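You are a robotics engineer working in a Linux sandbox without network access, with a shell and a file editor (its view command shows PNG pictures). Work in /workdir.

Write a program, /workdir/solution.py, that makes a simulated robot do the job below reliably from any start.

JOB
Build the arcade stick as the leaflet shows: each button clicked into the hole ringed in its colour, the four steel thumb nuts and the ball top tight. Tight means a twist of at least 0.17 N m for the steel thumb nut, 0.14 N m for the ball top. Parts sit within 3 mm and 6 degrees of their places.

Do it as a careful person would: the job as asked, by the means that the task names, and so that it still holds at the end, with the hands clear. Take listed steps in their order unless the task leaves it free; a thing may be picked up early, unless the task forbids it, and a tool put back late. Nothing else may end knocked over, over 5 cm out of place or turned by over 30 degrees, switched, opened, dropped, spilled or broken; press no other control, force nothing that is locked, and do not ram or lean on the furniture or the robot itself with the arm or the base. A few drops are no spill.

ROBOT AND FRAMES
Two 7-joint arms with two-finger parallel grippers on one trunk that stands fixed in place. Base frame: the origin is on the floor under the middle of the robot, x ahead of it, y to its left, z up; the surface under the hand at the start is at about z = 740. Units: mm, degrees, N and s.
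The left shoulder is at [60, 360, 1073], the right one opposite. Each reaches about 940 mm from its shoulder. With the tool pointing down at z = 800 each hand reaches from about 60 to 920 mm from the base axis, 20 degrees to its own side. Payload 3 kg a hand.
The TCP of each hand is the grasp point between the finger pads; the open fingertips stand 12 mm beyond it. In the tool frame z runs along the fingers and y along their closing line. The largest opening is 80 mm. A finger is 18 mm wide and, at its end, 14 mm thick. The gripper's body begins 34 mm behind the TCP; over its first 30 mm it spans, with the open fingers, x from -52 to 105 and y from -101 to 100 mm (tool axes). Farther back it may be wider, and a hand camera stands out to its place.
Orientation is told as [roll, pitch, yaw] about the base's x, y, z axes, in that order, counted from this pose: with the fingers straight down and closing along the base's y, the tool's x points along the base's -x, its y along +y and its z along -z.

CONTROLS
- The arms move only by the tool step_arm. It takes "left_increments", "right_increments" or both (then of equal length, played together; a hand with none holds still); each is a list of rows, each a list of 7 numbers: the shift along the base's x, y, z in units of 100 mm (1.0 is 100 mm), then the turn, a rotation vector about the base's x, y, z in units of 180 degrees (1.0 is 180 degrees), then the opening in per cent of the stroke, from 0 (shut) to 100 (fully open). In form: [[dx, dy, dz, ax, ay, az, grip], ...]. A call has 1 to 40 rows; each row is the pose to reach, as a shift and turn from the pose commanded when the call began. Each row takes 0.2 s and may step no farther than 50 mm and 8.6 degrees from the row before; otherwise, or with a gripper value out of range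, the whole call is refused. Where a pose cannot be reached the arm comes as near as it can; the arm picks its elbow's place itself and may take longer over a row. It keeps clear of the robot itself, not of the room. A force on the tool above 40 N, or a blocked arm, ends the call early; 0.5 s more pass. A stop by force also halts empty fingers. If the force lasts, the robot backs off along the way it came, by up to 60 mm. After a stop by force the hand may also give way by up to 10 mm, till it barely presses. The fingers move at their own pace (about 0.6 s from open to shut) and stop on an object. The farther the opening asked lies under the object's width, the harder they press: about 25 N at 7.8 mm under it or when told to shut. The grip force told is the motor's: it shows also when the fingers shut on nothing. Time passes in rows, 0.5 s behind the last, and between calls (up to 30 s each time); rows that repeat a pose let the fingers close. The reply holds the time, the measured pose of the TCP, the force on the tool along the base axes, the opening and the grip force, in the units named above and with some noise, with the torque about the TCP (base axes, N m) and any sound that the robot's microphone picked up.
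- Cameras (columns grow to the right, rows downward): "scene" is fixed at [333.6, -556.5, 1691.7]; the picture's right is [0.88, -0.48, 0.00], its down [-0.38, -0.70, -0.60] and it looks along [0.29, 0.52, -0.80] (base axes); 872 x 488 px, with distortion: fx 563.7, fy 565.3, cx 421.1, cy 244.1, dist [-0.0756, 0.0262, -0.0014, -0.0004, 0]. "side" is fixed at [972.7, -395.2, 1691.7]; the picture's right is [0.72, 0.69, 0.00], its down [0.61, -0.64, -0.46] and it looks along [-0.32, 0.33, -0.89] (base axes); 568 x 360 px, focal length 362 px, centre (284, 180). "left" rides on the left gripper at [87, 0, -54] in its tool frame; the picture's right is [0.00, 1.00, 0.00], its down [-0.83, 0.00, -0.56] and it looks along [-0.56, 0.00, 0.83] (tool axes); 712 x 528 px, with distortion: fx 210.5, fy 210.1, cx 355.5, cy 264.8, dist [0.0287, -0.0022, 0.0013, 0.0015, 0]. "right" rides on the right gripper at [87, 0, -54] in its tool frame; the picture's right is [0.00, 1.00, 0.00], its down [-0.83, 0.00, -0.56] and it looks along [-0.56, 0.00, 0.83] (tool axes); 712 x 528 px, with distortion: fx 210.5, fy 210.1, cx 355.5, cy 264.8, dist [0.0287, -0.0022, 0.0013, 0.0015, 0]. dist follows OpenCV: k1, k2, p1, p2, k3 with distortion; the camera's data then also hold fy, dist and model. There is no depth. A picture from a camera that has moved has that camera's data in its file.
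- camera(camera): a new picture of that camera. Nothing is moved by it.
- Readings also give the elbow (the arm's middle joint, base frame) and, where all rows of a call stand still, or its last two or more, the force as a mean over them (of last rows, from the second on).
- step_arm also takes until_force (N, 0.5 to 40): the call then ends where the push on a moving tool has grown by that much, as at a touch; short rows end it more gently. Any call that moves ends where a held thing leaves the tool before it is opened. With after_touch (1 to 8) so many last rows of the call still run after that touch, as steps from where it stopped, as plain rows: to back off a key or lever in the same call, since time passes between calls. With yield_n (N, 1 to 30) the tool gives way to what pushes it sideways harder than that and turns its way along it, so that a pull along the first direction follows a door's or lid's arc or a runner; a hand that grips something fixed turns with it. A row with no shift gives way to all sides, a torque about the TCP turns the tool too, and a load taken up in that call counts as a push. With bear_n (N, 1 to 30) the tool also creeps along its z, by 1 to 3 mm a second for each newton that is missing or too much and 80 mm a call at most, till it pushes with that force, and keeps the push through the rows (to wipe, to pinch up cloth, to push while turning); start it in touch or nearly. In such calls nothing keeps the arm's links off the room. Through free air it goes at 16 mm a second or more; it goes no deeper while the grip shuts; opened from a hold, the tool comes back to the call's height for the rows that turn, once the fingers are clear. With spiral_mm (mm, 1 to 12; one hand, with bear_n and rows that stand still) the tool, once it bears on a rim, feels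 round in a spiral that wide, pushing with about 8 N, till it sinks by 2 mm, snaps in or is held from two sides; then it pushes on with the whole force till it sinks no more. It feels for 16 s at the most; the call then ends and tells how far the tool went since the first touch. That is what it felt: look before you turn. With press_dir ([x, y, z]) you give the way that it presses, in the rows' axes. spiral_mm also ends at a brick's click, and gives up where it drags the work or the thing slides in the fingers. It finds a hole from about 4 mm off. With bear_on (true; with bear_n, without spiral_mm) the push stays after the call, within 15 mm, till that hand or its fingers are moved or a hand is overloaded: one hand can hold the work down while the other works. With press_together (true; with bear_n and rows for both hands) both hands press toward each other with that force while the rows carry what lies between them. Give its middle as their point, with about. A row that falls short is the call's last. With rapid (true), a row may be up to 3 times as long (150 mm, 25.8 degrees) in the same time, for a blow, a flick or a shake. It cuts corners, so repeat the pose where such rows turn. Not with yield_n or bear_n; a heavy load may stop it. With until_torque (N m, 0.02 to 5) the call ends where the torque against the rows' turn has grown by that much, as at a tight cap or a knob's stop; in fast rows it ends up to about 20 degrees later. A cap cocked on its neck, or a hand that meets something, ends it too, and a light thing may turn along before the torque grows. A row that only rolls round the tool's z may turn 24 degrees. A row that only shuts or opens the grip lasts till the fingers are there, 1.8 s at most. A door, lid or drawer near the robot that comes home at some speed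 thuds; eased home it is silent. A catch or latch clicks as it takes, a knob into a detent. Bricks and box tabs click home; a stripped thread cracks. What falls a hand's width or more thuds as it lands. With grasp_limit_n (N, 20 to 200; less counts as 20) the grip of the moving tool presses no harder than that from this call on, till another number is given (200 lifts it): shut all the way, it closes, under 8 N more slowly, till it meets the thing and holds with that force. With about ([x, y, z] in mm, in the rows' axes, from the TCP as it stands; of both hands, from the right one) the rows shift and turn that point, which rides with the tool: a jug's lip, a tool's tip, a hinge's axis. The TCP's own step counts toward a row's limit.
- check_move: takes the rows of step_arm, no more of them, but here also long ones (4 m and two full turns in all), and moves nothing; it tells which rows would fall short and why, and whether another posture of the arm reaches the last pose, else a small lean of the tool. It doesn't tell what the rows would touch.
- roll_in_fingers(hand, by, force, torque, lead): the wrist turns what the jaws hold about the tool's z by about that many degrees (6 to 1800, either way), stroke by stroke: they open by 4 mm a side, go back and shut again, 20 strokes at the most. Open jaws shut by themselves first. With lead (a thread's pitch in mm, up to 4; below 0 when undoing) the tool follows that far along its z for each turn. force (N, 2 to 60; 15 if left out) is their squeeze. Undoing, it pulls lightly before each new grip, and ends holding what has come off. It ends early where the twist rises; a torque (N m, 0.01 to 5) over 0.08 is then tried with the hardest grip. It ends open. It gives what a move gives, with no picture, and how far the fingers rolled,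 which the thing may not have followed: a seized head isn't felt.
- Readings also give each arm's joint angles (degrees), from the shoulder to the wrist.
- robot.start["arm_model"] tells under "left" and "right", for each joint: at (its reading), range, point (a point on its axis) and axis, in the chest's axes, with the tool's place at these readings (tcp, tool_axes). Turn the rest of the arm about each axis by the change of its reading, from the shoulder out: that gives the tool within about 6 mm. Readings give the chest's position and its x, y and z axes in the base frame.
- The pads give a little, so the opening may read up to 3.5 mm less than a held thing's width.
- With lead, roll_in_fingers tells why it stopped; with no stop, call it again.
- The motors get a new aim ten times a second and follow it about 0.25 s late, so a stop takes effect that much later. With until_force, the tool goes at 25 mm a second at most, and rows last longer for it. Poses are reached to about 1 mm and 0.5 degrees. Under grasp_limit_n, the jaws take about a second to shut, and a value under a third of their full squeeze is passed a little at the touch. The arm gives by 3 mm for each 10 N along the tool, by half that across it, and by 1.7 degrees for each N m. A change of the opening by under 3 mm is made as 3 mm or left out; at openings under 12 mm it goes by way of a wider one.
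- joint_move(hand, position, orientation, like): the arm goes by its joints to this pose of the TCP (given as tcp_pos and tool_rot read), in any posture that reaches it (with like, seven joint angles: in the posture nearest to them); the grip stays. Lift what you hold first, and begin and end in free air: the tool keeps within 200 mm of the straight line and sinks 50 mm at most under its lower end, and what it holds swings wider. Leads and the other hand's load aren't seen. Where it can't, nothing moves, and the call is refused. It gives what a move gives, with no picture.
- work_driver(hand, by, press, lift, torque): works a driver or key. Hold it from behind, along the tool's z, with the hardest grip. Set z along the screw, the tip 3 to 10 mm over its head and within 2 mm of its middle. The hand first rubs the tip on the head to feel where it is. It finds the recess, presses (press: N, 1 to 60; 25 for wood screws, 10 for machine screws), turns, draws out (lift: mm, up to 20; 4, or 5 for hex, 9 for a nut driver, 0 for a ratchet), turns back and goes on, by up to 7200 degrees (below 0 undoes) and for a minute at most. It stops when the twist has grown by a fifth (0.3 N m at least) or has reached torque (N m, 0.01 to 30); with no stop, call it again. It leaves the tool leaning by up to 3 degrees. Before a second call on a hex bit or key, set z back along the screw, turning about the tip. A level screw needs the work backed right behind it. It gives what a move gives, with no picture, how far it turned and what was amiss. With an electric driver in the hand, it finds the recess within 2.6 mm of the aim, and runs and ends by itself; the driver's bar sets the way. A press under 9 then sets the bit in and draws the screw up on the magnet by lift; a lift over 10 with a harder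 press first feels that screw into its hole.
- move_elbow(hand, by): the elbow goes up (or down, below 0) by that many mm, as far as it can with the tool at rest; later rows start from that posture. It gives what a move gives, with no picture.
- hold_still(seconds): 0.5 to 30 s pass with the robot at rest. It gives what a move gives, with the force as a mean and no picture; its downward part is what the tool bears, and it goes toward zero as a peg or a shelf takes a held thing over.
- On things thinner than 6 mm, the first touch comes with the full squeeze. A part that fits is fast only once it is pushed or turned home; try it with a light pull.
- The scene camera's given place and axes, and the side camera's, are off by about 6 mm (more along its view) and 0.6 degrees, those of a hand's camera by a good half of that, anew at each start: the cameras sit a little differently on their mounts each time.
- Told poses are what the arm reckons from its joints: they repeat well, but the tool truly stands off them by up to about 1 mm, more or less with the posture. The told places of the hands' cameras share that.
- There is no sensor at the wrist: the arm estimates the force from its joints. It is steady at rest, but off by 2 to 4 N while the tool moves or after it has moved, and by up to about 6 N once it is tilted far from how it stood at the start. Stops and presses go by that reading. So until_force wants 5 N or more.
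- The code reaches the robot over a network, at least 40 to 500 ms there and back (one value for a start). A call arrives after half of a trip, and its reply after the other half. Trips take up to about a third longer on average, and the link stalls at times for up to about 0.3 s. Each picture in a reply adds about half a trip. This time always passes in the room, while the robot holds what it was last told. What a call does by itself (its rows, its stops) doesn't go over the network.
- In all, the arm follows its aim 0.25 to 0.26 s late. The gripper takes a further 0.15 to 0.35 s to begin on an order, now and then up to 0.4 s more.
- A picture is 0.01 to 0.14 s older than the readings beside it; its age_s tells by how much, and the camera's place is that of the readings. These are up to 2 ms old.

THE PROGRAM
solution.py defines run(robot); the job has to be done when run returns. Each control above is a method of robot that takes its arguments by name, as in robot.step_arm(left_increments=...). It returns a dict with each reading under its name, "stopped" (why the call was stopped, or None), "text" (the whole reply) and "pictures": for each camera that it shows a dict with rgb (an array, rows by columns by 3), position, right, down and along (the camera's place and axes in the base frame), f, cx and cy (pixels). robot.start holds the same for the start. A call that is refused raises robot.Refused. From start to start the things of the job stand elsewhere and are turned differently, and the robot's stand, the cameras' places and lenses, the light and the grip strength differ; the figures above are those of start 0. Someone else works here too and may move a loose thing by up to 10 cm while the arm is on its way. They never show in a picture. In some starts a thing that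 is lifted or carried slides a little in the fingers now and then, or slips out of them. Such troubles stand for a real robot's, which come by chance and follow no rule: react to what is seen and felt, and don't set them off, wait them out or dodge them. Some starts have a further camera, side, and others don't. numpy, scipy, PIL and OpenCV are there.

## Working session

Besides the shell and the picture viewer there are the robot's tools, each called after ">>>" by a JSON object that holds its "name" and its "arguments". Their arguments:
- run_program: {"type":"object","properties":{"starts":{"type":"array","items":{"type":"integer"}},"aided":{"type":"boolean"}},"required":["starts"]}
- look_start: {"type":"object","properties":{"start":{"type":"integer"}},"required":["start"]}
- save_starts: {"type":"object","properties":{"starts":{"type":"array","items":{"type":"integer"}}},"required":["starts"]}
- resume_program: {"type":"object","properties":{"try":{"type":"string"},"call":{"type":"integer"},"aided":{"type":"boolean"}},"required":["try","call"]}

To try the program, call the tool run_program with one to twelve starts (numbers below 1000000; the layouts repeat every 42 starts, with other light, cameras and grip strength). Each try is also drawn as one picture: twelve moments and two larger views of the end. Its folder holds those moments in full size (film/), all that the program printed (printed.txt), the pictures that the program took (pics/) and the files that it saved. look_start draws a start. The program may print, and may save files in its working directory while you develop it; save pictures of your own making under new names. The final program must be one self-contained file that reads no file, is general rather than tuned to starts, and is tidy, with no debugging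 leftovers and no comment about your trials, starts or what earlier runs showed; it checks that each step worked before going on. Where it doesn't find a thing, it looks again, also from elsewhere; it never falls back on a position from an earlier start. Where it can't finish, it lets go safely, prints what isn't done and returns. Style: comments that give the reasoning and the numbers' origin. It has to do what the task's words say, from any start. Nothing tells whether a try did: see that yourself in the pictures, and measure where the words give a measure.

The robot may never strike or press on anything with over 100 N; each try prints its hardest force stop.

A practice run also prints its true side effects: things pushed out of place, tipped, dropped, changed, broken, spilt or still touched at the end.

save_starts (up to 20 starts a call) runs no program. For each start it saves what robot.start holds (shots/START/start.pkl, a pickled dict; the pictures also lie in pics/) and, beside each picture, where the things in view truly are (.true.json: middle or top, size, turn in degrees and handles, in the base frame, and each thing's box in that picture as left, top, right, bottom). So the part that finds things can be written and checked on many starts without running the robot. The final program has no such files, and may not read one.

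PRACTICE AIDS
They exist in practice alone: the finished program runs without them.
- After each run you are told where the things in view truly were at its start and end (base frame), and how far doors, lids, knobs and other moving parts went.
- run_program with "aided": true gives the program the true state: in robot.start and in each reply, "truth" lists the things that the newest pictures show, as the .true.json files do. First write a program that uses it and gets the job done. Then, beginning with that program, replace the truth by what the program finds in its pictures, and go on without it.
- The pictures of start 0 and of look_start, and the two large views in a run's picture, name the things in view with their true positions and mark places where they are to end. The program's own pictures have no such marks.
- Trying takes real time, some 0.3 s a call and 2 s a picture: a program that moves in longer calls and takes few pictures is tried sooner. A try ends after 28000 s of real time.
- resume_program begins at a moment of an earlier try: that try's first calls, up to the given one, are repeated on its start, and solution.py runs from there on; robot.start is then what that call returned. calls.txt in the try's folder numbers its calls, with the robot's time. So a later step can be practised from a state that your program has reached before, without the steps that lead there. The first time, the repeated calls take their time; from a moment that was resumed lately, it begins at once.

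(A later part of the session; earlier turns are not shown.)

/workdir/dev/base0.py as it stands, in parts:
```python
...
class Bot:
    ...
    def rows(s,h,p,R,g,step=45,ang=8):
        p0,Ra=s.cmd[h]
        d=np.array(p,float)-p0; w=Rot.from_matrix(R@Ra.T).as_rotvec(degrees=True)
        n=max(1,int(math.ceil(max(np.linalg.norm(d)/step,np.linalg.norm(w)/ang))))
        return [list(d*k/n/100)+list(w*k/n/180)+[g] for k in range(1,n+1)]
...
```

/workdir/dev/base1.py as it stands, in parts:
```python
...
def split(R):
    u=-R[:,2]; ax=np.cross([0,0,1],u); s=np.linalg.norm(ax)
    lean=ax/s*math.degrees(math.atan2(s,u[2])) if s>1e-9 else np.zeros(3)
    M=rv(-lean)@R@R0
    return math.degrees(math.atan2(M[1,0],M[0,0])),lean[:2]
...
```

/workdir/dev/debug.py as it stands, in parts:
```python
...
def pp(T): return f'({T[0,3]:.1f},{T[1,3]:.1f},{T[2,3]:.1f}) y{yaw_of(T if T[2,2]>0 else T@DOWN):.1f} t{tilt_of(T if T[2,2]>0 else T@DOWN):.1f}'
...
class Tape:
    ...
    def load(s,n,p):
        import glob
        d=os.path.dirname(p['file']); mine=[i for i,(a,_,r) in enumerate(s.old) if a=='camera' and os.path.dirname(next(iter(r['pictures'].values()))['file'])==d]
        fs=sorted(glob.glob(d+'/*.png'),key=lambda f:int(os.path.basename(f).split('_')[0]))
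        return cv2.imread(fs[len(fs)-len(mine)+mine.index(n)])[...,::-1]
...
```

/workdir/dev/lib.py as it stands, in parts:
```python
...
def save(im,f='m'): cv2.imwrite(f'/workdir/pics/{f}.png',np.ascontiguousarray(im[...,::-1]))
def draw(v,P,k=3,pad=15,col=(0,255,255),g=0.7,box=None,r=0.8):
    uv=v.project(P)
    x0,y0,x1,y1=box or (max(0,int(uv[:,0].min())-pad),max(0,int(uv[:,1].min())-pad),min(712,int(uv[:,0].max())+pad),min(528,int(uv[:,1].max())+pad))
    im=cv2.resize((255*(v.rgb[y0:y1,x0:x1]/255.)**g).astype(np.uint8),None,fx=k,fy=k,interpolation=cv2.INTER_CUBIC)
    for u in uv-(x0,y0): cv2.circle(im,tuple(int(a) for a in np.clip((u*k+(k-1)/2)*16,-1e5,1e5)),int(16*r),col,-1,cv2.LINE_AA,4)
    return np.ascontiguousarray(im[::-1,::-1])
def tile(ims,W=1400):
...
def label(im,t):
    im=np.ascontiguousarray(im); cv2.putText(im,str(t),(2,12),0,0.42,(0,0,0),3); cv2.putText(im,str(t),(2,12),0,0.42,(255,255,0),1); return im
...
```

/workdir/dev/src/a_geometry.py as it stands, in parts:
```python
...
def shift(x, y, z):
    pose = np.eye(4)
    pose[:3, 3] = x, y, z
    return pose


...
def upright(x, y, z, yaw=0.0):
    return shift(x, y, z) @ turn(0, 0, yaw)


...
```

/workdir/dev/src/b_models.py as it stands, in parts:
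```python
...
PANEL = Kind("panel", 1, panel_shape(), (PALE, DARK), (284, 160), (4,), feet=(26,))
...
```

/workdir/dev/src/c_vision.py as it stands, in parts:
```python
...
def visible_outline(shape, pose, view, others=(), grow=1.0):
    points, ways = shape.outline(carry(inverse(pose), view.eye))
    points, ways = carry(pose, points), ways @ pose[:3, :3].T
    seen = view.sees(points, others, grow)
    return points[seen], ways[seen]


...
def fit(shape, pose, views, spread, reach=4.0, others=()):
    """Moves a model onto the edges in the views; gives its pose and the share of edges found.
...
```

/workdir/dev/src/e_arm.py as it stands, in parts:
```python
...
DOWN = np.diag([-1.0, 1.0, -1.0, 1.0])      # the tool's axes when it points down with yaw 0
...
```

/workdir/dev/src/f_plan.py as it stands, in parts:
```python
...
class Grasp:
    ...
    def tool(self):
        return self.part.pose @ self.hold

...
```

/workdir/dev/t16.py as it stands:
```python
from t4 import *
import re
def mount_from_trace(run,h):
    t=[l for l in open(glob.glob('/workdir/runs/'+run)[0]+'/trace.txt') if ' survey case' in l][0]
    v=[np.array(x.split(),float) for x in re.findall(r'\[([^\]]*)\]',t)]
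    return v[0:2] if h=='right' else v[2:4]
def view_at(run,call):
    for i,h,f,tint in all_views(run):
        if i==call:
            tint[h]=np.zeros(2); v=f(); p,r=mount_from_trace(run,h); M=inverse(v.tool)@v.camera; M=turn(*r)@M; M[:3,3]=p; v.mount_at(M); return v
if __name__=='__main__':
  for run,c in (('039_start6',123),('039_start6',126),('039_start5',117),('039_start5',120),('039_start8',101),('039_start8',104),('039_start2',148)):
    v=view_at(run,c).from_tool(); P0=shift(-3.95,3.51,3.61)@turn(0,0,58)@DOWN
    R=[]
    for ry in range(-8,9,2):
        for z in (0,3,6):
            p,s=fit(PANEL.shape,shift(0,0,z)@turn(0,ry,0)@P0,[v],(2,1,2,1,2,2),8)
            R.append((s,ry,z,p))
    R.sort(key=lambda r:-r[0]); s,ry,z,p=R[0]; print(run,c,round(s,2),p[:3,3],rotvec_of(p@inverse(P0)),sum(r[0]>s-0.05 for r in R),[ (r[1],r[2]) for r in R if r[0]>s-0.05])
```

>>> {"name": "run_program", "arguments": {"starts": [5,2,6,8]}}

```text
start 5: the program ran to its end; ended at 1068 s after 469 calls; force stops 0; side effects: none; picture: runs/040_start5/film.png
truly, at the start (base frame, mm): lever unit middle [748.0, 185.0, 780.0], turned -96.0 degrees; encoder board middle [796.0, 19.0, 761.0], turned -92.0 degrees; shaft sleeve middle [828.0, -156.0, 757.0], turned 8.0 degrees; dust washer middle [793.0, -92.0, 757.0], turned -92.0 degrees; control panel middle [683.0, 315.0, 768.0], turned 1.0 degrees; steel thumb nut middle [633.0, -365.0, 746.0], turned -121.0 degrees; steel thumb nut middle [438.0, -285.0, 746.0], turned -48.0 degrees; steel thumb nut middle [632.0, -190.0, 746.0], turned 92.0 degrees; steel thumb nut middle [632.0, -300.0, 746.0], turned -158.0 degrees; red arcade button middle [819.0, -434.0, 755.0], turned -109.0 degrees;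 yellow arcade button middle [422.0, -116.0, 755.0], turned -108.0 degrees; blue arcade button middle [608.0, -251.0, 755.0], turned 87.0 degrees; white arcade button middle [719.0, -293.0, 755.0], turned -152.0 degrees; blue arcade button middle [730.0, -206.0, 755.0], turned 61.0 degrees; white arcade button middle [506.0, -47.0, 755.0], turned -39.0 degrees; red arcade button middle [936.0, -346.0, 755.0], turned -20.0 degrees
truly, at the end (base frame, mm): lever unit middle [640.0, 76.0, 786.0], turned -91.0 degrees; encoder board middle [637.0, -44.0, 760.0], turned -91.0 degrees; shaft sleeve middle [828.0, -156.0, 757.0], turned 8.0 degrees; dust washer middle [793.0, -92.0, 757.0], turned -92.0 degrees; control panel middle [642.0, 1.0, 788.0], turned -91.0 degrees; steel thumb nut middle [711.0, 112.0, 796.0], turned 24.0 degrees; steel thumb nut middle [577.0, 113.0, 796.0], turned 102.0 degrees; steel thumb nut middle [708.0, -112.0, 796.0], turned -3.0 degrees; steel thumb nut middle [574.0, -111.0, 796.0], turned -92.0 degrees; red arcade button middle [650.0, 19.0, 784.0], turned -94.0 degrees; yellow arcade button middle [422.0, -116.0, 755.0], turned -108.0 degrees; blue arcade button middle [673.0, -234.0, 755.0], turned 83.0 degrees; white arcade button middle [719.0, -293.0, 755.0], turned -152.0 degrees; blue arcade button middle [730.0, -206.0, 755.0], turned 61.0 degrees; white arcade button middle [506.0, -47.0, 755.0], turned -39.0 degrees; red arcade button middle [650.0, 19.0, 814.0], turned 47.0 degrees
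thumb nut: the fingers met something on their way down to the thumb nut; trying again
red button: the right arm was stopped on its way: the arm fell short; trying again
red button: the right arm was stopped on its way: the arm fell short; trying again
Not done: the right arm was stopped on its way: the arm fell short
calls 470 real 716 cpu 59

start 2: the program ran to its end; ended at 1586 s after 751 calls; force stops 0; side effects: none; picture: runs/040_start2/film.png
truly, at the start (base frame, mm): lever unit middle [764.0, 248.0, 780.0], turned -69.0 degrees; encoder board middle [737.0, 100.0, 761.0], turned -94.0 degrees; shaft sleeve middle [764.0, -177.0, 757.0], turned 147.0 degrees; dust washer middle [729.0, -10.0, 757.0], turned -94.0 degrees; control panel middle [610.0, 404.0, 768.0], turned -2.0 degrees; steel thumb nut middle [348.0, -172.0, 746.0], turned -85.0 degrees; steel thumb nut middle [632.0, -110.0, 746.0], turned 4.0 degrees; steel thumb nut middle [649.0, -343.0, 746.0], turned -6.0 degrees; steel thumb nut middle [439.0, -314.0, 746.0], turned 177.0 degrees; red arcade button middle [401.0, -143.0, 755.0], turned -108.0 degrees; yellow arcade button middle [557.0, -124.0, 755.0], turned 64.0 degrees; blue arcade button middle [437.0, -223.0, 755.0], turned -78.0 degrees; white arcade button middle [776.0, -233.0, 755.0], turned 3.0 degrees; blue arcade button middle [390.0, 133.0, 755.0], turned -144.0 degrees; white arcade button middle [473.0, 10.0, 755.0], turned 163.0 degrees; red arcade button middle [684.0, -122.0, 755.0], turned -121.0 degrees
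truly, at the end (base frame, mm): lever unit middle [592.0, 178.0, 786.0], turned -91.0 degrees; encoder board middle [589.0, 57.0, 760.0], turned -91.0 degrees; shaft sleeve middle [764.0, -177.0, 757.0], turned 147.0 degrees; dust washer middle [729.0, -10.0, 757.0], turned -94.0 degrees; control panel middle [596.0, 103.0, 788.0], turned -91.0 degrees; steel thumb nut middle [530.0, 215.0, 796.0], turned 111.0 degrees; steel thumb nut middle [664.0, 213.0, 796.0], turned 128.0 degrees; steel thumb nut middle [661.0, -11.0, 796.0], turned 139.0 degrees; steel thumb nut middle [527.0, -9.0, 796.0], turned -57.0 degrees; red arcade button middle [604.0, 121.0, 784.0], turned -124.0 degrees; yellow arcade button middle [615.0, 83.0, 784.0], turned 94.0 degrees; blue arcade button middle [615.0, 45.0, 784.0], turned -49.0 degrees; white arcade button middle [577.0, 83.0, 784.0], turned 93.0 degrees; blue arcade button middle [566.0, 121.0, 784.0], turned 125.0 degrees; white arcade button middle [473.0, 10.0, 755.0], turned 163.0 degrees; red arcade button middle [684.0, -122.0, 755.0], turned -121.0 degrees
blue button: the right arm was stopped on its way: stopped in row 3 (right hand): the held thing left the tool; the commanded pose is now the measured one; trying again
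blue button: no loose blue button is to be seen; trying again
blue button: no loose blue button is to be seen; trying again
Not done: the blue button could not be set in
calls 752 real 980 cpu 77

start 6: the program ran to its end; ended at 580 s after 290 calls; force stops 0; side effects: none; picture: runs/040_start6/film.png
truly, at the start (base frame, mm): lever unit middle [740.0, 126.0, 780.0], turned 37.0 degrees; encoder board middle [747.0, 10.0, 761.0], turned -90.0 degrees; shaft sleeve middle [449.0, 52.0, 757.0], turned -31.0 degrees; dust washer middle [747.0, -101.0, 757.0], turned -90.0 degrees; control panel middle [628.0, 299.0, 768.0], turned 4.0 degrees; steel thumb nut middle [687.0, -336.0, 746.0], turned 8.0 degrees; steel thumb nut middle [595.0, -251.0, 746.0], turned -174.0 degrees; steel thumb nut middle [670.0, -397.0, 746.0], turned -1.0 degrees; steel thumb nut middle [775.0, -160.0, 746.0], turned 22.0 degrees; red arcade button middle [618.0, -182.0, 755.0], turned 34.0 degrees; yellow arcade button middle [707.0, -184.0, 755.0], turned 171.0 degrees; blue arcade button middle [550.0, -430.0, 755.0], turned -152.0 degrees; white arcade button middle [725.0, -257.0, 755.0], turned -94.0 degrees; blue arcade button middle [378.0, -165.0, 755.0], turned 91.0 degrees; white arcade button middle [541.0, -195.0, 755.0], turned 106.0 degrees; red arcade button middle [427.0, -98.0, 755.0], turned 79.0 degrees
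truly, at the end (base frame, mm): lever unit middle [593.0, 79.0, 786.0], turned 0.0 degrees; encoder board middle [592.0, -42.0, 760.0], turned -90.0 degrees; shaft sleeve middle [449.0, 52.0, 757.0], turned -31.0 degrees; dust washer middle [747.0, -101.0, 757.0], turned -90.0 degrees; control panel middle [597.0, 3.0, 788.0], turned -90.0 degrees; steel thumb nut middle [641.0, -298.0, 746.0], turned 29.0 degrees; steel thumb nut middle [531.0, 115.0, 796.0], turned -40.0 degrees; steel thumb nut middle [632.0, 134.0, 801.0], turned 65.0 degrees; steel thumb nut middle [775.0, -160.0, 746.0], turned 22.0 degrees; red arcade button middle [618.0, -182.0, 755.0], turned 34.0 degrees; yellow arcade button middle [707.0, -184.0, 755.0], turned 171.0 degrees; blue arcade button middle [550.0, -430.0, 755.0], turned -152.0 degrees; white arcade button middle [725.0, -257.0, 755.0], turned -94.0 degrees; blue arcade button middle [378.0, -165.0, 755.0], turned 91.0 degrees; white arcade button middle [541.0, -195.0, 755.0], turned 106.0 degrees; red arcade button middle [427.0, -98.0, 755.0], turned 79.0 degrees
thumb nut: the right arm was stopped on its way: stopped in row 12 (right hand): the held thing left the tool; the commanded pose is now the measured one; trying again
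Not done: the thumb nut has slipped out of the fingers
calls 291 real 378 cpu 45

start 8: the program ran to its end; ended at 1444 s after 758 calls; force stops 0; side effects: none; picture: runs/040_start8/film.png
truly, at the start (base frame, mm): lever unit middle [758.0, 139.0, 780.0], turned -8.0 degrees; encoder board middle [733.0, 18.0, 761.0], turned -88.0 degrees; shaft sleeve middle [764.0, 83.0, 757.0], turned 86.0 degrees; dust washer middle [737.0, -93.0, 757.0], turned -88.0 degrees; control panel middle [705.0, 283.0, 768.0], turned 2.0 degrees; steel thumb nut middle [376.0, -361.0, 746.0], turned 95.0 degrees; steel thumb nut middle [464.0, -248.0, 746.0], turned 151.0 degrees; steel thumb nut middle [580.0, -167.0, 746.0], turned 109.0 degrees; steel thumb nut middle [634.0, -250.0, 746.0], turned 4.0 degrees; red arcade button middle [619.0, -439.0, 755.0], turned -21.0 degrees; yellow arcade button middle [702.0, -179.0, 755.0], turned -137.0 degrees; blue arcade button middle [783.0, -370.0, 755.0], turned -42.0 degrees; white arcade button middle [485.0, -330.0, 755.0], turned -93.0 degrees; blue arcade button middle [466.0, -194.0, 755.0], turned 14.0 degrees; white arcade button middle [567.0, -227.0, 755.0], turned 40.0 degrees; red arcade button middle [663.0, -378.0, 755.0], turned 172.0 degrees
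truly, at the end (base frame, mm): lever unit middle [593.0, 74.0, 786.0], turned -90.0 degrees; encoder board middle [592.0, -47.0, 760.0], turned -90.0 degrees; shaft sleeve middle [593.0, 73.0, 801.0], turned -5.0 degrees; dust washer middle [368.0, 60.0, 741.0], turned -148.0 degrees; control panel middle [597.0, -2.0, 788.0], turned -90.0 degrees; steel thumb nut middle [663.0, 110.0, 796.0], turned -122.0 degrees; steel thumb nut middle [529.0, 110.0, 796.0], turned -68.0 degrees; steel thumb nut middle [664.0, -114.0, 796.0], turned 7.0 degrees; steel thumb nut middle [530.0, -114.0, 796.0], turned 142.0 degrees; red arcade button middle [579.0, -60.0, 784.0], turned -5.0 degrees; yellow arcade button middle [573.0, -98.0, 784.0], turned -77.0 degrees; blue arcade button middle [617.0, -60.0, 784.0], turned -1.0 degrees; white arcade button middle [611.0, -98.0, 784.0], turned -33.0 degrees; blue arcade button middle [566.0, 16.0, 784.0], turned -31.0 degrees; white arcade button middle [579.0, -22.0, 784.0], turned 132.0 degrees; red arcade button middle [604.0, 16.0, 784.0], turned -173.0 degrees
washer: there is no way to grasp the washer; trying again
washer: there is no way to grasp the washer; trying again
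washer: there is no way to grasp the washer; trying again
Not done: the washer could not be set in
calls 759 real 1023 cpu 117
```

```bash
cd /workdir/runs; awk '/panel mounting/{f=1} f' 040_start6/trace.txt | cut -c1-170 | grep -v -E "pick ok|lower ok"
```

```text
145 253s best_grasp panel mounting=True left cost 1.2 w20.0 at (629.1,294.2,769.3) y61.8 t0.0 to (589.2,-0.5,789.3) y-31.9 t0.0
147 256s lift_elbow [ 15.  32.  22. 104. -16.  46. -45.]
149 261s follow (627.4,299.5,765.2) y3.8 t0.1 0.85 True
151 264s follow (627.5,299.5,765.4) y3.8 t0.1 0.84 True
154 269s touch left -0.9 (628.8,294.7,768.5) y61.9 t0.1 F[ 3.3 -0.5 -0.1]  
156 271s fit_held [-4.02  3.47  3.22] [-0.02 -0.12 58.01] 0.97 w20.2 f21.9
159 278s check_held [-3.93  3.43  3.19] [-0.05 -0.14 57.99] 0.96 w20.2
159 278s locate (594.5,0.3,739.3) y-89.9 t0.0
161 280s check_held [-3.99  3.45  3.22] [-0.04 -0.13 58.01] 0.95 w20.2
164 288s touch left 3.0 (589.9,-0.8,788.5) y-31.9 t0.4 F[-1.2 -0.6 -0.3] stop 
168 293s locate (594.5,0.6,739.4) y-90.0 t0.0
168 293s mount ok
171 296s locate (594.1,0.9,739.5) y-90.0 t0.0
171 296s read_rings ['red', 'blu', 'yel', 'whi', 'blu', 'red', 'whi', 'yel']
174 302s best_grasp thumb nut mounting=True right cost 1.3 w21.3 at (595.9,-251.1,753.5) y75.0 t0.0 to (527.1,112.9,802.7) y90.0 t0.0
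176 306s follow (595.9,-250.9,740.1) y-0.0 t0.0 0.80 True
178 309s follow (595.9,-250.8,740.1) y-0.0 t0.0 0.68 True
181 314s touch left 0.2 (596.3,-251.3,753.5) y75.1 t0.1 F[ 1.6 -0.6  1.1]  
183 316s fit_held [-0.46  0.02 13.09] [-0.01 -0.15 75.03] 0.74 w21.3 f21.7
186 324s check_held [-0.46  0.03 13.16] [-0.01 -0.15 75.03] 0.63 w21.1
186 324s locate (595.0,0.0,740.1) y-90.1 t0.0
188 327s check_held [-0.46  0.03 13.15] [-0.01 -0.15 75.03] 0.65 w21.1
188 327s locate (594.9,0.2,740.0) y-90.1 t0.0
191 331s touch left 2.6 (528.5,112.2,808.9) y-119.5 t0.2 F[-0.1 -1.9  1.7] stop 
219 417s screw ok
223 422s locate (595.0,0.6,740.2) y-90.2 t0.0
223 422s mount ok
224 422s best_grasp thumb nut mounting=True right cost 2.1 w21.3 at (670.7,-396.9,753.0) y45.0 t0.0 to (662.4,112.4,803.4) y74.8 t0.0
227 428s follow (670.6,-396.3,739.6) y-0.0 t0.0 0.85 True
229 431s follow (670.7,-396.3,739.8) y-0.0 t0.0 0.70 True
232 436s touch left 0.0 (671.0,-395.7,753.0) y44.7 t0.4 F[2.  0.  1.6]  
234 438s fit_held [-0.05 -0.14 13.24] [ 0.29 -0.32 44.69] 0.58 w21.1 f22.0
237 446s check_held [-0.05 -0.13 13.48] [ 0.29 -0.32 44.69] 0.71 w21.1
237 446s locate (594.7,0.5,739.9) y-90.2 t0.0
239 449s check_held [-0.05 -0.13 13.49] [ 0.29 -0.32 44.69] 0.71 w21.1
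239 449s locate (596.5,2.6,740.9) y-90.4 t0.0
242 454s touch left 3.1 (665.0,114.7,810.6) y-127.7 t0.9 F[ 0.9 -0.6  0.6] stop 
270 542s screw ok
274 548s locate (597.5,3.5,739.8) y-90.4 t0.0
274 548s mount ok
275 548s best_grasp thumb nut mounting=True right cost 1.4 w21.3 at (688.4,-336.1,753.0) y45.0 t0.0 to (529.7,-108.0,803.0) y29.6 t0.0
278 554s follow (688.3,-335.7,739.6) y0.0 t0.0 0.88 True
280 556s follow (688.3,-335.7,739.7) y0.0 t0.0 0.69 True
283 562s touch left -0.1 (688.2,-334.8,752.8) y44.8 t0.4 F[ 1.7 -2.4  2.1]  
285 563s fit_held [ 0.36 -0.05 12.71] [ 0.16  0.43 44.8 ] 0.73 w21.6 f21.9
287 568s STOP step_arm stopped in row 12 (right hand): the held thing left the tool; the commanded pose is now the measured one
287 568s mount TROUBLE the right arm was stopped on its way: stopped in row 12 (right hand): the held thing left the tool; the commanded pose is now the measured one
288 574s put_down TROUBLE the thumb nut has slipped out of the fingers
```

View /workdir/runs/040_start6/film.png

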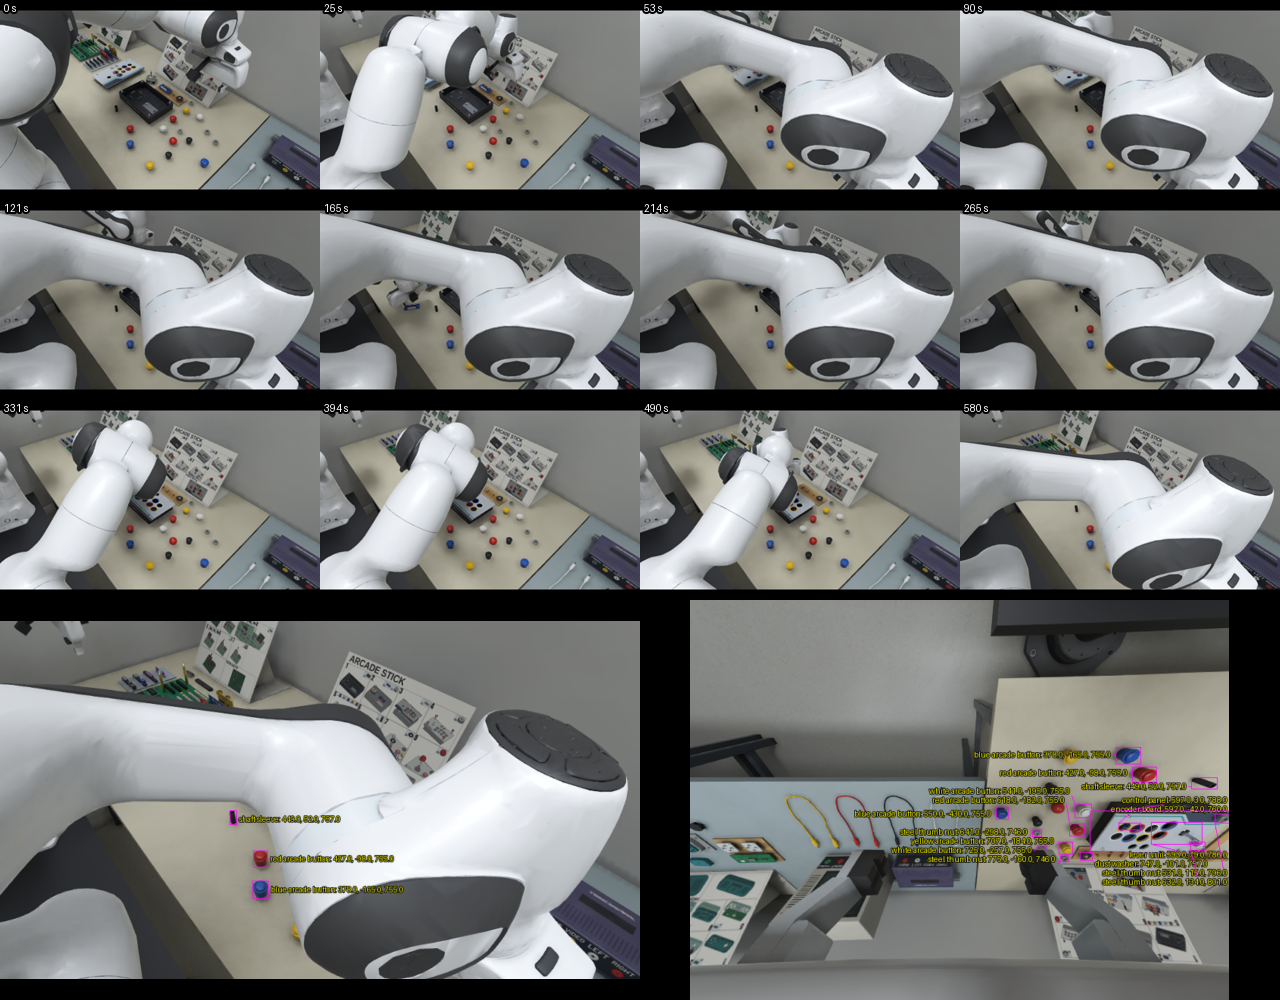

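```bash
cd /workdir/dev; cat > t17.py <<'E'
from t16 import *
ims=[]
run='040_start6'
for c,poses in ((237,[(594.7,0.5,739.9,-90.2)]),(239,[(594.7,0.5,739.9,-90.2),(596.5,2.6,740.9,-90.4)]),(274,[(597.5,3.5,739.8,-90.4)])):
    v=view_at(run,c)
    for p in poses:
        P=upright(*p)@shift(0,0,46); print(c,pp(v.tool@DOWN),fit(PANEL.shape,P,[v],(0,0,0,0,0,0),2)[1])
        ims.append(label(draw(v,visible_outline(PANEL.shape,P,v)[0],k=1,box=(0,60,712,528),r=0.7),c))
save(tile(ims,1430))
log=pickle.load(open('/workdir/runs/040_start6/log.pkl','rb'))
for i in range(235,248):
    n,k,r=log[i]
    if n=='step_arm': print(i,r['right_tcp_pos'],r['right_tool_rot'],r['right_contact_force'],r['right_joint angles'],r['right_grip_width'])
E
python3 t17.py
```

```text
237 (610.1,44.4,890.5) yaw -127.7 tilt 0.9 0.9134615384615384
239 (662.7,113.0,832.0) yaw -127.7 tilt 0.9 0.735632183908046
239 (662.7,113.0,832.0) yaw -127.7 tilt 0.9 0.7751937984496124
274 (699.2,34.8,859.6) yaw -66.9 tilt 0.6 0.9519450800915332
235 [670.6, -395.8, 778.1] [0.4, 0.2, 44.7] [1.3, -0.3, 0.6] [0.7, 37.6, -4.0, 111.7, 4.9, 31.3, -51.4] 21.1
236 [609.5, 43.5, 890.4] [0.6, 0.5, -127.6] [-0.1, -0.2, 2.2] [9.2, 39.6, 32.2, 95.4, -26.2, 51.9, -180.7] 21.1
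238 [662.1, 112.3, 832.0] [0.7, 0.5, -127.7] [1.5, -1.0, 0.4] [20.5, 60.3, 28.2, 66.0, -29.0, 59.6, -181.6] 21.1
240 [664.1, 114.0, 815.2] [0.7, 0.5, -127.7] [0.4, 0.3, -0.1] [21.1, 62.6, 27.7, 64.2, -29.3, 59.0, -181.8] 21.1
241 [664.1, 114.0, 815.3] [0.7, 0.5, -127.7] [0.4, 0.3, -0.2] [21.1, 62.6, 27.7, 64.2, -29.3, 59.0, -181.8] 21.1
242 [665.0, 114.7, 810.6] [0.7, 0.5, -127.7] [0.9, -0.6, 0.6] [21.4, 63.4, 27.5, 63.4, -29.4, 59.0, -181.9] 21.1
243 [664.7, 114.4, 810.7] [1.0, -0.3, -66.6] [0.4, -0.9, 4.0] [50.9, 61.3, -20.1, 64.5, 20.4, 56.6, 96.1] 21.1
244 [664.2, 114.4, 810.1] [0.7, 0.3, -127.3] [0.5, 1.1, 0.7] [20.9, 63.7, 28.5, 63.3, -30.5, 59.5, -181.8] 28.2
245 [664.4, 114.5, 809.7] [0.7, 0.3, -127.5] [-0.2, 0.2, 1.4] [21.0, 63.7, 28.4, 63.2, -30.4, 59.4, -181.7] 0.0
246 [664.6, 114.3, 809.7] [0.5, -0.3, -67.0] [1.3, -1.3, 3.9] [50.4, 61.5, -19.6, 63.9, 20.0, 57.2, 96.8] 0.0
247 [665.1, 113.9, 808.9] [0.7, 0.3, -127.5] [1.5, -0.2, 1.8] [20.8, 63.9, 28.7, 63.0, -30.7, 59.5, -181.7] 28.1
```

View /workdir/pics/m.png

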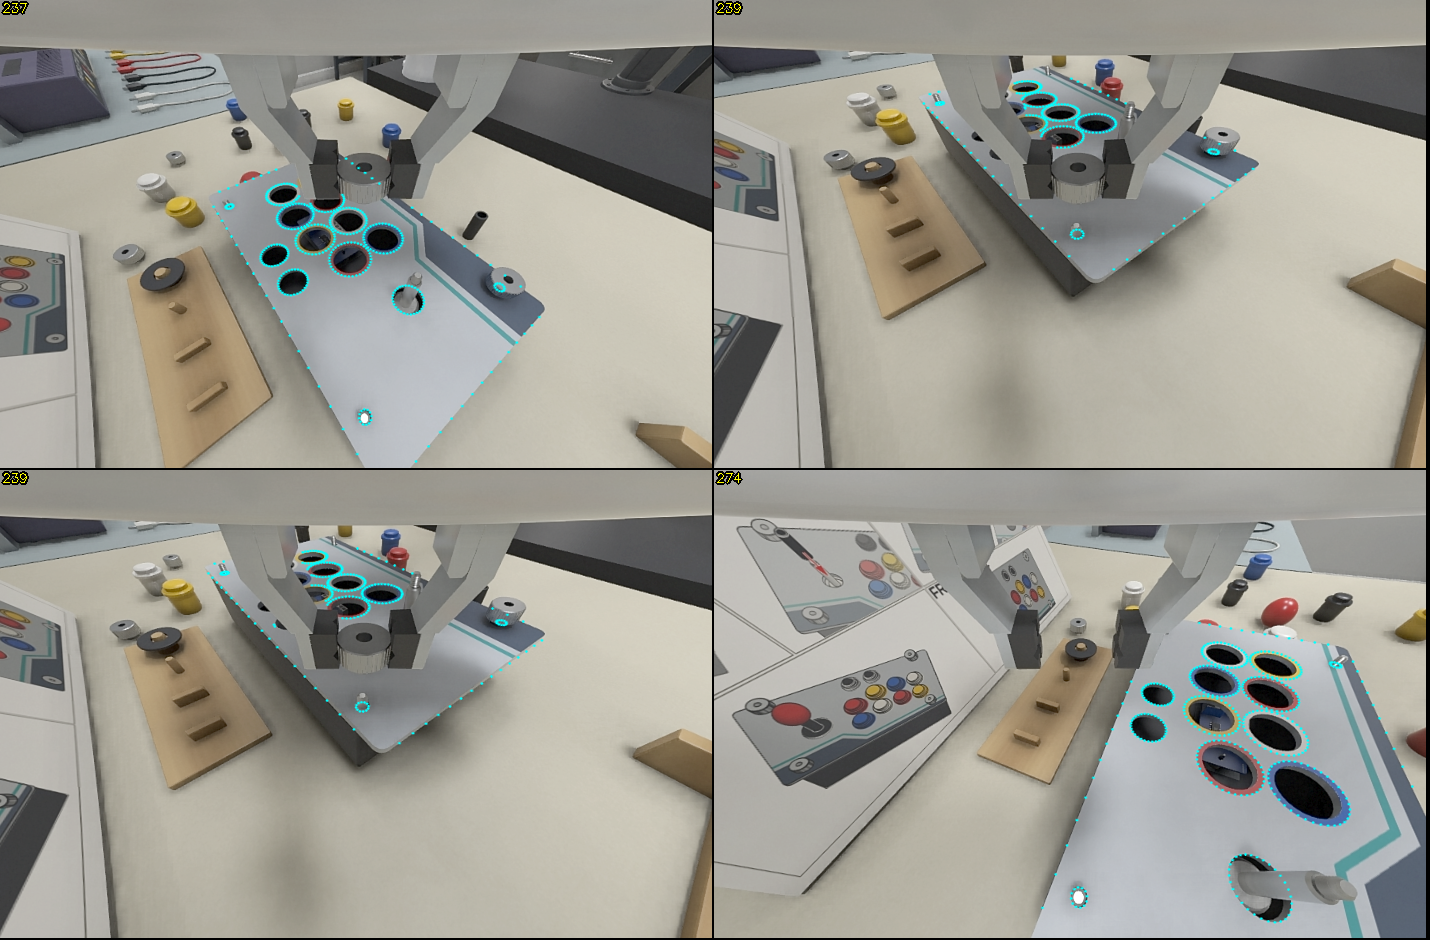

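```bash
cd /workdir/runs; f(){ cut -c1-150 | grep -v -E "pick ok|lower ok|follow.*True"; }; grep -n -B22 -A3 "STOP" 040_start2/trace.txt | cut -d- -f2- | f | head -40; echo; echo == 5; awk '/panel mounting/{f=1} f' 040_start5/trace.txt | f | grep -v -E "check_held|fit_held|locate" 
```

```text
498 1127s touch left 3.9 (577.5,83.8,808.8) y149.2 t0.4 F[1.  0.4 0.6] stop 
499 1129s touch left 11.4 (577.2,83.7,807.3) y149.2 t0.3 F[0.8 0.1 0.8] stop heard: snap
499 1129s click ok
503 1135s locate (595.9,103.9,739.9) y-90.7 t0.0
503 1135s mount ok
504 1135s best_grasp blue button mounting=True right cost 1.0 w23.2 at (437.0,-222.6,776.6) y60.0 t0.0 to (615.2,45.7,804.3) y89.3 t0.0
512 1150s touch left 0.7 (437.5,-222.2,776.9) y60.0 t0.2 F[-0.2  2.3  0.4] stop 
514 1152s fit_held [ 0.43 -0.   37.95] [-0.25 -0.16 60.05] 0.68 w23.2 f44.9
517 1160s check_held [ 0.41 -0.01 37.93] [-0.25 -0.16 60.05] 0.49 w23.2
517 1160s locate (595.9,103.7,739.9) y-90.8 t0.0
519 1163s check_held [ 0.42 -0.02 38.21] [-0.25 -0.16 60.05] 0.52 w22.4
519 1163s locate (596.1,103.5,740.0) y-90.8 t0.0
522 1168s touch left 20.2 (614.9,46.0,824.8) y89.4 t0.3 F[1.1 1.  0.4] stop 
526 1174s touch left 20.0 (614.6,45.7,824.6) y89.4 t0.3 F[-1.5  2.9  0.7] stop 
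530 1180s touch left 2.5 (614.6,46.0,807.1) y89.0 t0.3 F[-0.5  0.8  4.5]  
531 1182s touch left 10.4 (614.9,46.0,806.0) y89.0 t0.1 F[-4.1 -2.4 18.6]  heard: snap
531 1182s click ok
208:533 1186s STOP step_arm stopped in row 3 (right hand): the held thing left the tool; the commanded pose is now the measured one
533 1186s mount TROUBLE the right arm was stopped on its way: stopped in row 3 (right hand): the held thing left the tool; the commanded pose is now t
551 1218s lift_elbow [  8. -19.  16. 166.  10.  32.  15.]
557 1226s take_stock ball t 758,-101 0.91; black  638,-239 0.68; red bu 684,-121 0.61; yellow 384,34 0.60; washer 730,-9 0.57; sleeve 764,-176 0.53; b

== 5
106 218s best_grasp panel mounting=True left cost 1.2 w20.0 at (683.4,309.8,769.5) y58.7 t0.1 to (639.1,-1.0,789.5) y-31.9 t0.0
114 234s touch left 0.1 (683.6,310.0,769.8) y58.9 t0.2 F[ 1.  -3.4  2.1]  
123 253s touch left 3.3 (639.0,-0.7,790.0) y-32.0 t0.5 F[0.5 0.  1.9] stop 
127 259s mount ok
130 263s read_rings ['red', 'blu', 'yel', 'whi', 'blu', 'red', 'whi', 'yel']
133 270s best_grasp thumb nut mounting=True right cost 1.3 w21.3 at (437.7,-284.7,753.5) y60.0 t0.0 to (577.1,111.9,802.9) y105.2 t0.0
140 283s touch left -0.1 (438.5,-283.8,753.6) y60.2 t0.2 F[-1.   0.2  0.5]  
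150 302s touch left 3.3 (576.7,111.3,810.0) y-122.6 t0.4 F[-0.9 -0.3  0.9] stop 
178 394s screw ok
182 400s mount ok
182 400s best_grasp thumb nut mounting=True none
183 400s best_grasp thumb nut mounting=False right cost 1.2 w21.2 at (633.1,-365.7,754.3) y63.8 t0.5 to (413.6,58.7,754.3) y93.8 t0.5
191 424s touch left -0.4 (632.4,-364.6,754.1) y63.8 t0.7 F[ 1.3 -0.3 -0.1]  
197 441s touch left 7.6 (413.3,58.2,753.9) y94.0 t0.5 F[-0.3 -2.1  0.6] stop 
198 443s put_down ok
201 450s best_grasp thumb nut mounting=True left cost 1.4 w21.3 at (414.1,59.6,753.2) y-89.8 t0.0 to (710.0,112.8,803.4) y-104.7 t0.0
208 464s touch left 6.6 (412.9,58.2,759.7) y-90.0 t0.2 F[ 0.1 -1.6  0.9] stop 
208 464s pick TROUBLE the fingers met something on their way down to the thumb nut
208 464s mount TROUBLE the fingers met something on their way down to the thumb nut
232 503s take_stock ball t 801,-219 0.85; red bu 819,-433 0.84; red bu 936,-346 0.81; sleeve 827,-156 0.75; black  567,-417 0.75; thumb  632,-190 0.72
233 503s best_grasp thumb nut mounting=True left cost 1.4 w21.3 at (412.5,58.8,753.1) y-59.8 t0.0 to (710.0,112.8,803.4) y-104.7 t0.0
240 518s touch left 0.3 (413.1,57.7,753.4) y-59.9 t0.4 F[ 0.9 -1.2  1.6]  
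250 536s touch left 3.4 (710.0,115.3,809.1) y84.4 t0.8 F[ 0.2 -2.   2. ] stop 
278 627s screw ok
282 633s mount ok
284 637s lift_elbow [  -9.   28.   29.  114.  -19.   42. -184.]
286 643s best_grasp thumb nut mounting=True right cost 1.3 w21.3 at (631.8,-299.8,753.6) y135.0 t0.0 to (577.1,-110.9,802.9) y0.4 t0.0
293 657s touch left 0.3 (631.7,-298.8,753.9) y134.8 t0.2 F[ 0.2 -1.  -1.4]  
302 673s touch left 2.4 (577.1,-111.2,809.0) y-139.9 t0.3 F[-0.6 -0.2  0.1] stop 
330 764s screw ok
333 770s lift_elbow [ 52.  29. -25. 121.  22.  34.  89.]
335 772s mount ok
336 772s can_follow NO right hand would fall short: row 12, 13, 14, 15, 16, 17 (row 12: joint 2, 7 at its end (1 is at the shoulder); short by 
337 772s best_grasp thumb nut mounting=True right cost 5.2 w21.3 at (632.4,-189.7,753.7) y-75.0 t0.0 to (708.8,-111.6,804.0) y-0.2 t0.0
345 786s touch left 0.4 (632.4,-190.2,753.8) y-74.8 t0.2 F[-0.1 -0.2 -0.6]  
356 809s touch left 3.0 (707.8,-112.3,810.1) y-143.9 t0.4 F[-0.2 -1.3 -1.7] stop 
384 899s screw ok
388 905s mount ok
389 905s best_grasp red button mounting=True right cost 1.5 w23.2 at (818.7,-433.4,776.7) y45.0 t0.0 to (650.2,18.5,805.1) y59.5 t0.0
397 920s touch left 0.7 (818.8,-433.1,777.5) y45.2 t0.0 F[ 0.4 -1.1  0. ]  
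407 940s touch left 2.6 (650.7,19.5,807.5) y60.0 t0.1 F[-0.5 -1.1  1.1]  
408 942s touch left 10.1 (650.7,19.1,806.0) y60.0 t0.1 F[-6.7 -5.  15.3]  heard: snap
408 942s click ok
410 947s mount TROUBLE the right arm was stopped on its way: the arm fell short
433 985s take_stock ball t 801,-219 0.85; red bu 936,-346 0.81; sleeve 827,-156 0.75; black  567,-417 0.75; washer 793,-92 0.72; white  507,-47 0.69; 
433 985s best_grasp red button mounting=True none
435 997s best_grasp red button mounting=False right cost 6.5 w32.1 at (931.0,-347.8,769.4) y24.7 t32.9 to (412.0,54.6,768.8) y84.7 t32.8
442 1011s touch left 0.1 (931.5,-347.7,770.0) y24.2 t32.9 F[-0.1 -1.2 -3. ]  
448 1029s touch left 7.7 (412.2,54.6,770.0) y84.5 t33.0 F[-0.9 -1.  -1.3] stop 
449 1031s put_down ok
450 1031s best_grasp red button mounting=True right cost 4.0 w23.2 at (412.4,60.3,777.0) y90.3 t0.0 to (650.6,19.2,805.0) y89.3 t0.0
458 1044s touch left 0.5 (412.4,60.8,777.1) y90.5 t0.1 F[-0.1 -2.1  1.2] stop 
466 1058s lower TROUBLE the right arm was stopped on its way: the arm fell short
466 1058s mount TROUBLE the right arm was stopped on its way: the arm fell short
467 1059s put_down TROUBLE the right arm was stopped on its way: the arm fell short
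```

```bash
cd /workdir/dev; cat > lg.py <<'E'
import sys,glob,pickle,numpy as np
d=glob.glob('/workdir/runs/'+sys.argv[1])[0]; log=pickle.load(open(d+'/log.pkl','rb'))
for a in sys.argv[2:]:
    lo,_,hi=a.partition('-')
    for i in range(int(lo),min(len(log),int(hi or lo)+1)):
        n,k,r=log[i]
        if n=='step_arm' or 'hand' in k:
            h=k.get('hand') or ('left' if 'left_increments' in k else 'right'); rows=k.get(h+'_increments',[[0]*7]); l=np.array(rows[-1])*[100,100,100,180,180,180,.8]
            ex={a:b for a,b in k.items() if 'incr' not in a}
            print(i,f"{r['time_s']:.0f}s",h[0],n if n!='step_arm' else f'{len(rows)}x{np.round(l,1).tolist()}',ex or '','|',*[r[h+'_'+x] for x in ('tcp_pos','tool_rot','contact_force','moment','grip_width')],np.round(r[h+'_joint angles']).astype(int).tolist(),(r['stopped'] or '')[24:70],*[x for x in r['text'].split('\n') if x.startswith(('heard','note','fingers rolled','strokes','stopped: the t')) or 'short' in x])
        else: print(i,n)
E
python3 lg.py 040_start2 531-533; python3 lg.py 040_start5 208 407-411 465-467
```

```text
531 1182s r 7x[0.0, 0.0, -9.0, -0.0, -0.0, 0.0, 0.0] {'until_force': 18} | [614.9, 46.0, 806.0] [-0.1, 0.1, 89.0] [-4.1, -2.4, 18.6] [-0.19, 0.18, 0.15] 22.4 [32, 45, 5, 93, -5, 42, -50]  heard: snap
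532 1185s r 4x[0.0, 0.0, 0.5, -0.0, -0.0, 0.0, 30.0]  | [614.6, 46.5, 804.9] [-0.4, 0.2, 89.2] [-4.7, -1.3, 16.7] [-0.07, 0.19, 0.08] 30.8 [32, 45, 5, 93, -6, 42, -50] 
533 1186s r 4x[0.0, 0.0, 25.0, -0.0, -0.0, 0.0, 30.0]  | [614.1, 45.6, 810.2] [-0.1, 0.6, 89.1] [-0.2, 1.9, -0.6] [-0.34, -0.15, 0.0] 27.0 [32, 44, 5, 93, -6, 43, -49] hand): the held thing left the tool; the comma
208 464s l 11x[-0.0, 0.0, -21.5, 0.0, -0.0, 0.0, 32.0] {'until_force': 6.0} | [412.9, 58.2, 759.7] [0.2, -0.1, -90.0] [0.1, -1.6, 0.9] [0.3, 0.09, 0.11] 31.5 [29, 26, 8, 141, -16, 13, -37] and): the force on the tool changed by as much
407 940s r 13x[0.0, 0.0, -25.0, -0.0, -0.0, 0.0, 0.0] {'until_force': 6.0} | [650.7, 19.5, 807.5] [0.1, 0.1, 60.0] [-0.5, -1.1, 1.1] [-0.12, 0.0, 0.18] 23.1 [44, 48, -13, 88, 13, 46, -35] 
408 942s r 6x[0.0, 0.0, -9.0, -0.0, -0.0, 0.0, 0.0] {'until_force': 18} | [650.7, 19.1, 806.0] [0.1, 0.1, 60.0] [-6.7, -5.0, 15.3] [-0.17, 0.23, 0.12] 23.3 [43, 48, -13, 88, 13, 45, -35]  heard: snap
409 945s r 4x[0.0, 0.0, 0.5, -0.0, -0.0, 0.0, 30.0]  | [651.8, 19.8, 805.8] [0.0, -0.1, 60.0] [-4.6, -3.4, 13.8] [-0.07, 0.13, 0.15] 29.6 [43, 48, -13, 88, 13, 45, -35] 
410 947s r 4x[0.0, 0.0, 25.0, -0.0, -0.0, 0.0, 30.0]  | [650.0, 19.3, 822.6] [0.1, 0.1, 60.0] [-0.9, -0.3, -2.7] [0.01, -0.12, -0.1] 30.4 [43, 46, -13, 89, 13, 47, -34] 
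411 948s r 4x[0.0, 0.0, 0.0, -0.0, -0.0, 0.0, 38.4]  | [650.1, 19.3, 822.5] [0.1, 0.2, 60.0] [-1.1, -0.3, -2.7] [0.01, -0.14, -0.11] 38.4 [43, 46, -13, 89, 13, 47, -34] 
465 camera
466 1058s r 3x[0.0, -0.0, -17.8, -0.0, 0.0, 0.0, 0.0]  | [651.0, 20.6, 835.7] [-0.2, -0.1, 89.2] [-1.6, -0.5, 9.1] [-0.06, 0.12, 0.12] 23.3 [43, 44, -12, 89, 12, 47, -63] 
467 1059s r 4x[0.0, 0.0, 25.0, -0.0, -0.0, -0.0, 0.0]  | [650.6, 19.7, 854.0] [-0.1, 0.0, 89.2] [1.0, 0.2, -2.1] [0.05, 0.08, 0.05] 23.3 [43, 42, -12, 90, 11, 49, -63] 
```

```bash
cd /workdir/dev; python3 - <<'E'
import glob,pickle,re,collections
C=collections.Counter(); ex={}
for d in sorted(glob.glob('/workdir/runs/0*')):
    try: log=pickle.load(open(d+'/log.pkl','rb'))
    except Exception as e: continue
    for i,e in enumerate(log):
        try: n,k,r=e
        except: continue
        if n in('check_move','camera','start'): continue
        for l in r.get('text','').split('\n'):
            if l.startswith(('left_','right_','time','chest')) : continue
            key=n+' '+re.sub(r'[-\d.]+','#',l).replace('left hand','H').replace('right hand','H')[:200]; C[key]+=1; ex[key]=(d[-11:],i)
for k,c in sorted(C.items()): print(c,k,ex[k])
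E
```

```text
42 hold_still stops so far: #, the hardest at # N ('/017_start0', 175)
41 move_elbow H out of reach, approached as far as the arm can: row # ('/040_start8', 728)
10 roll_in_fingers fingers rolled: # ('/021_start0', 53)
1 roll_in_fingers stopped: the grip shut on nothing ('/012_start0', 20)
2 roll_in_fingers stopped: the jaws are shut, and hold nothing ('/012_start0', 24)
2 roll_in_fingers stopped: the twist at the wrist rose to the torque asked for ('/018_start0', 118)
3 roll_in_fingers stops so far: #, the hardest at # N ('/012_start0', 24)
10 roll_in_fingers strokes: # ('/021_start0', 53)
29 step_arm H out of reach, approached as far as the arm can: row # (row #: joint # at its end (# is at the shoulder); short by # mm and # degrees) ('/033_start0', 251)
2 step_arm H out of reach, approached as far as the arm can: row # (row #: joint #, # at its end (# is at the shoulder); short by # mm and # degrees) ('/033_start7', 182)
4 step_arm H out of reach, approached as far as the arm can: row # (row #: the arm would meet the robot's body; short by # mm and # degrees) ('/033_start7', 183)
23 step_arm heard: snap ('/040_start8', 637)
1 step_arm heard: thud ('/040_start6', 287)
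2011 step_arm left joints allow a turn about the tool's z of: [#, #] ('/040_start8', 758)
2831 step_arm right joints allow a turn about the tool's z of: [#, #] ('/040_start8', 749)
218 step_arm stopped in row # (H): the force on the tool changed by as much as was asked; the commanded pose now lies on the row's line, as far along as the tool got ('/040_start8', 685)
1 step_arm stopped in row # (H): the force on the tool passed its limit at # N (the readings are from after the stop) (hand on the other arm); the commanded pose is now the measured one ('/008_start0', 53)
4 step_arm stopped in row # (H): the force on the tool passed its limit at # N (the readings are from after the stop); the commanded pose is now the measured one ('/039_start2', 151)
2 step_arm stopped in row # (H): the held thing left the tool; the commanded pose is now the measured one ('/040_start6', 287)
31 step_arm stopped in row # (H): the torque grew by the amount asked; the commanded pose is now the measured one ('/018_start0', 113)
36 step_arm stops so far: #, the hardest at # N ('/039_start2', 153)
```

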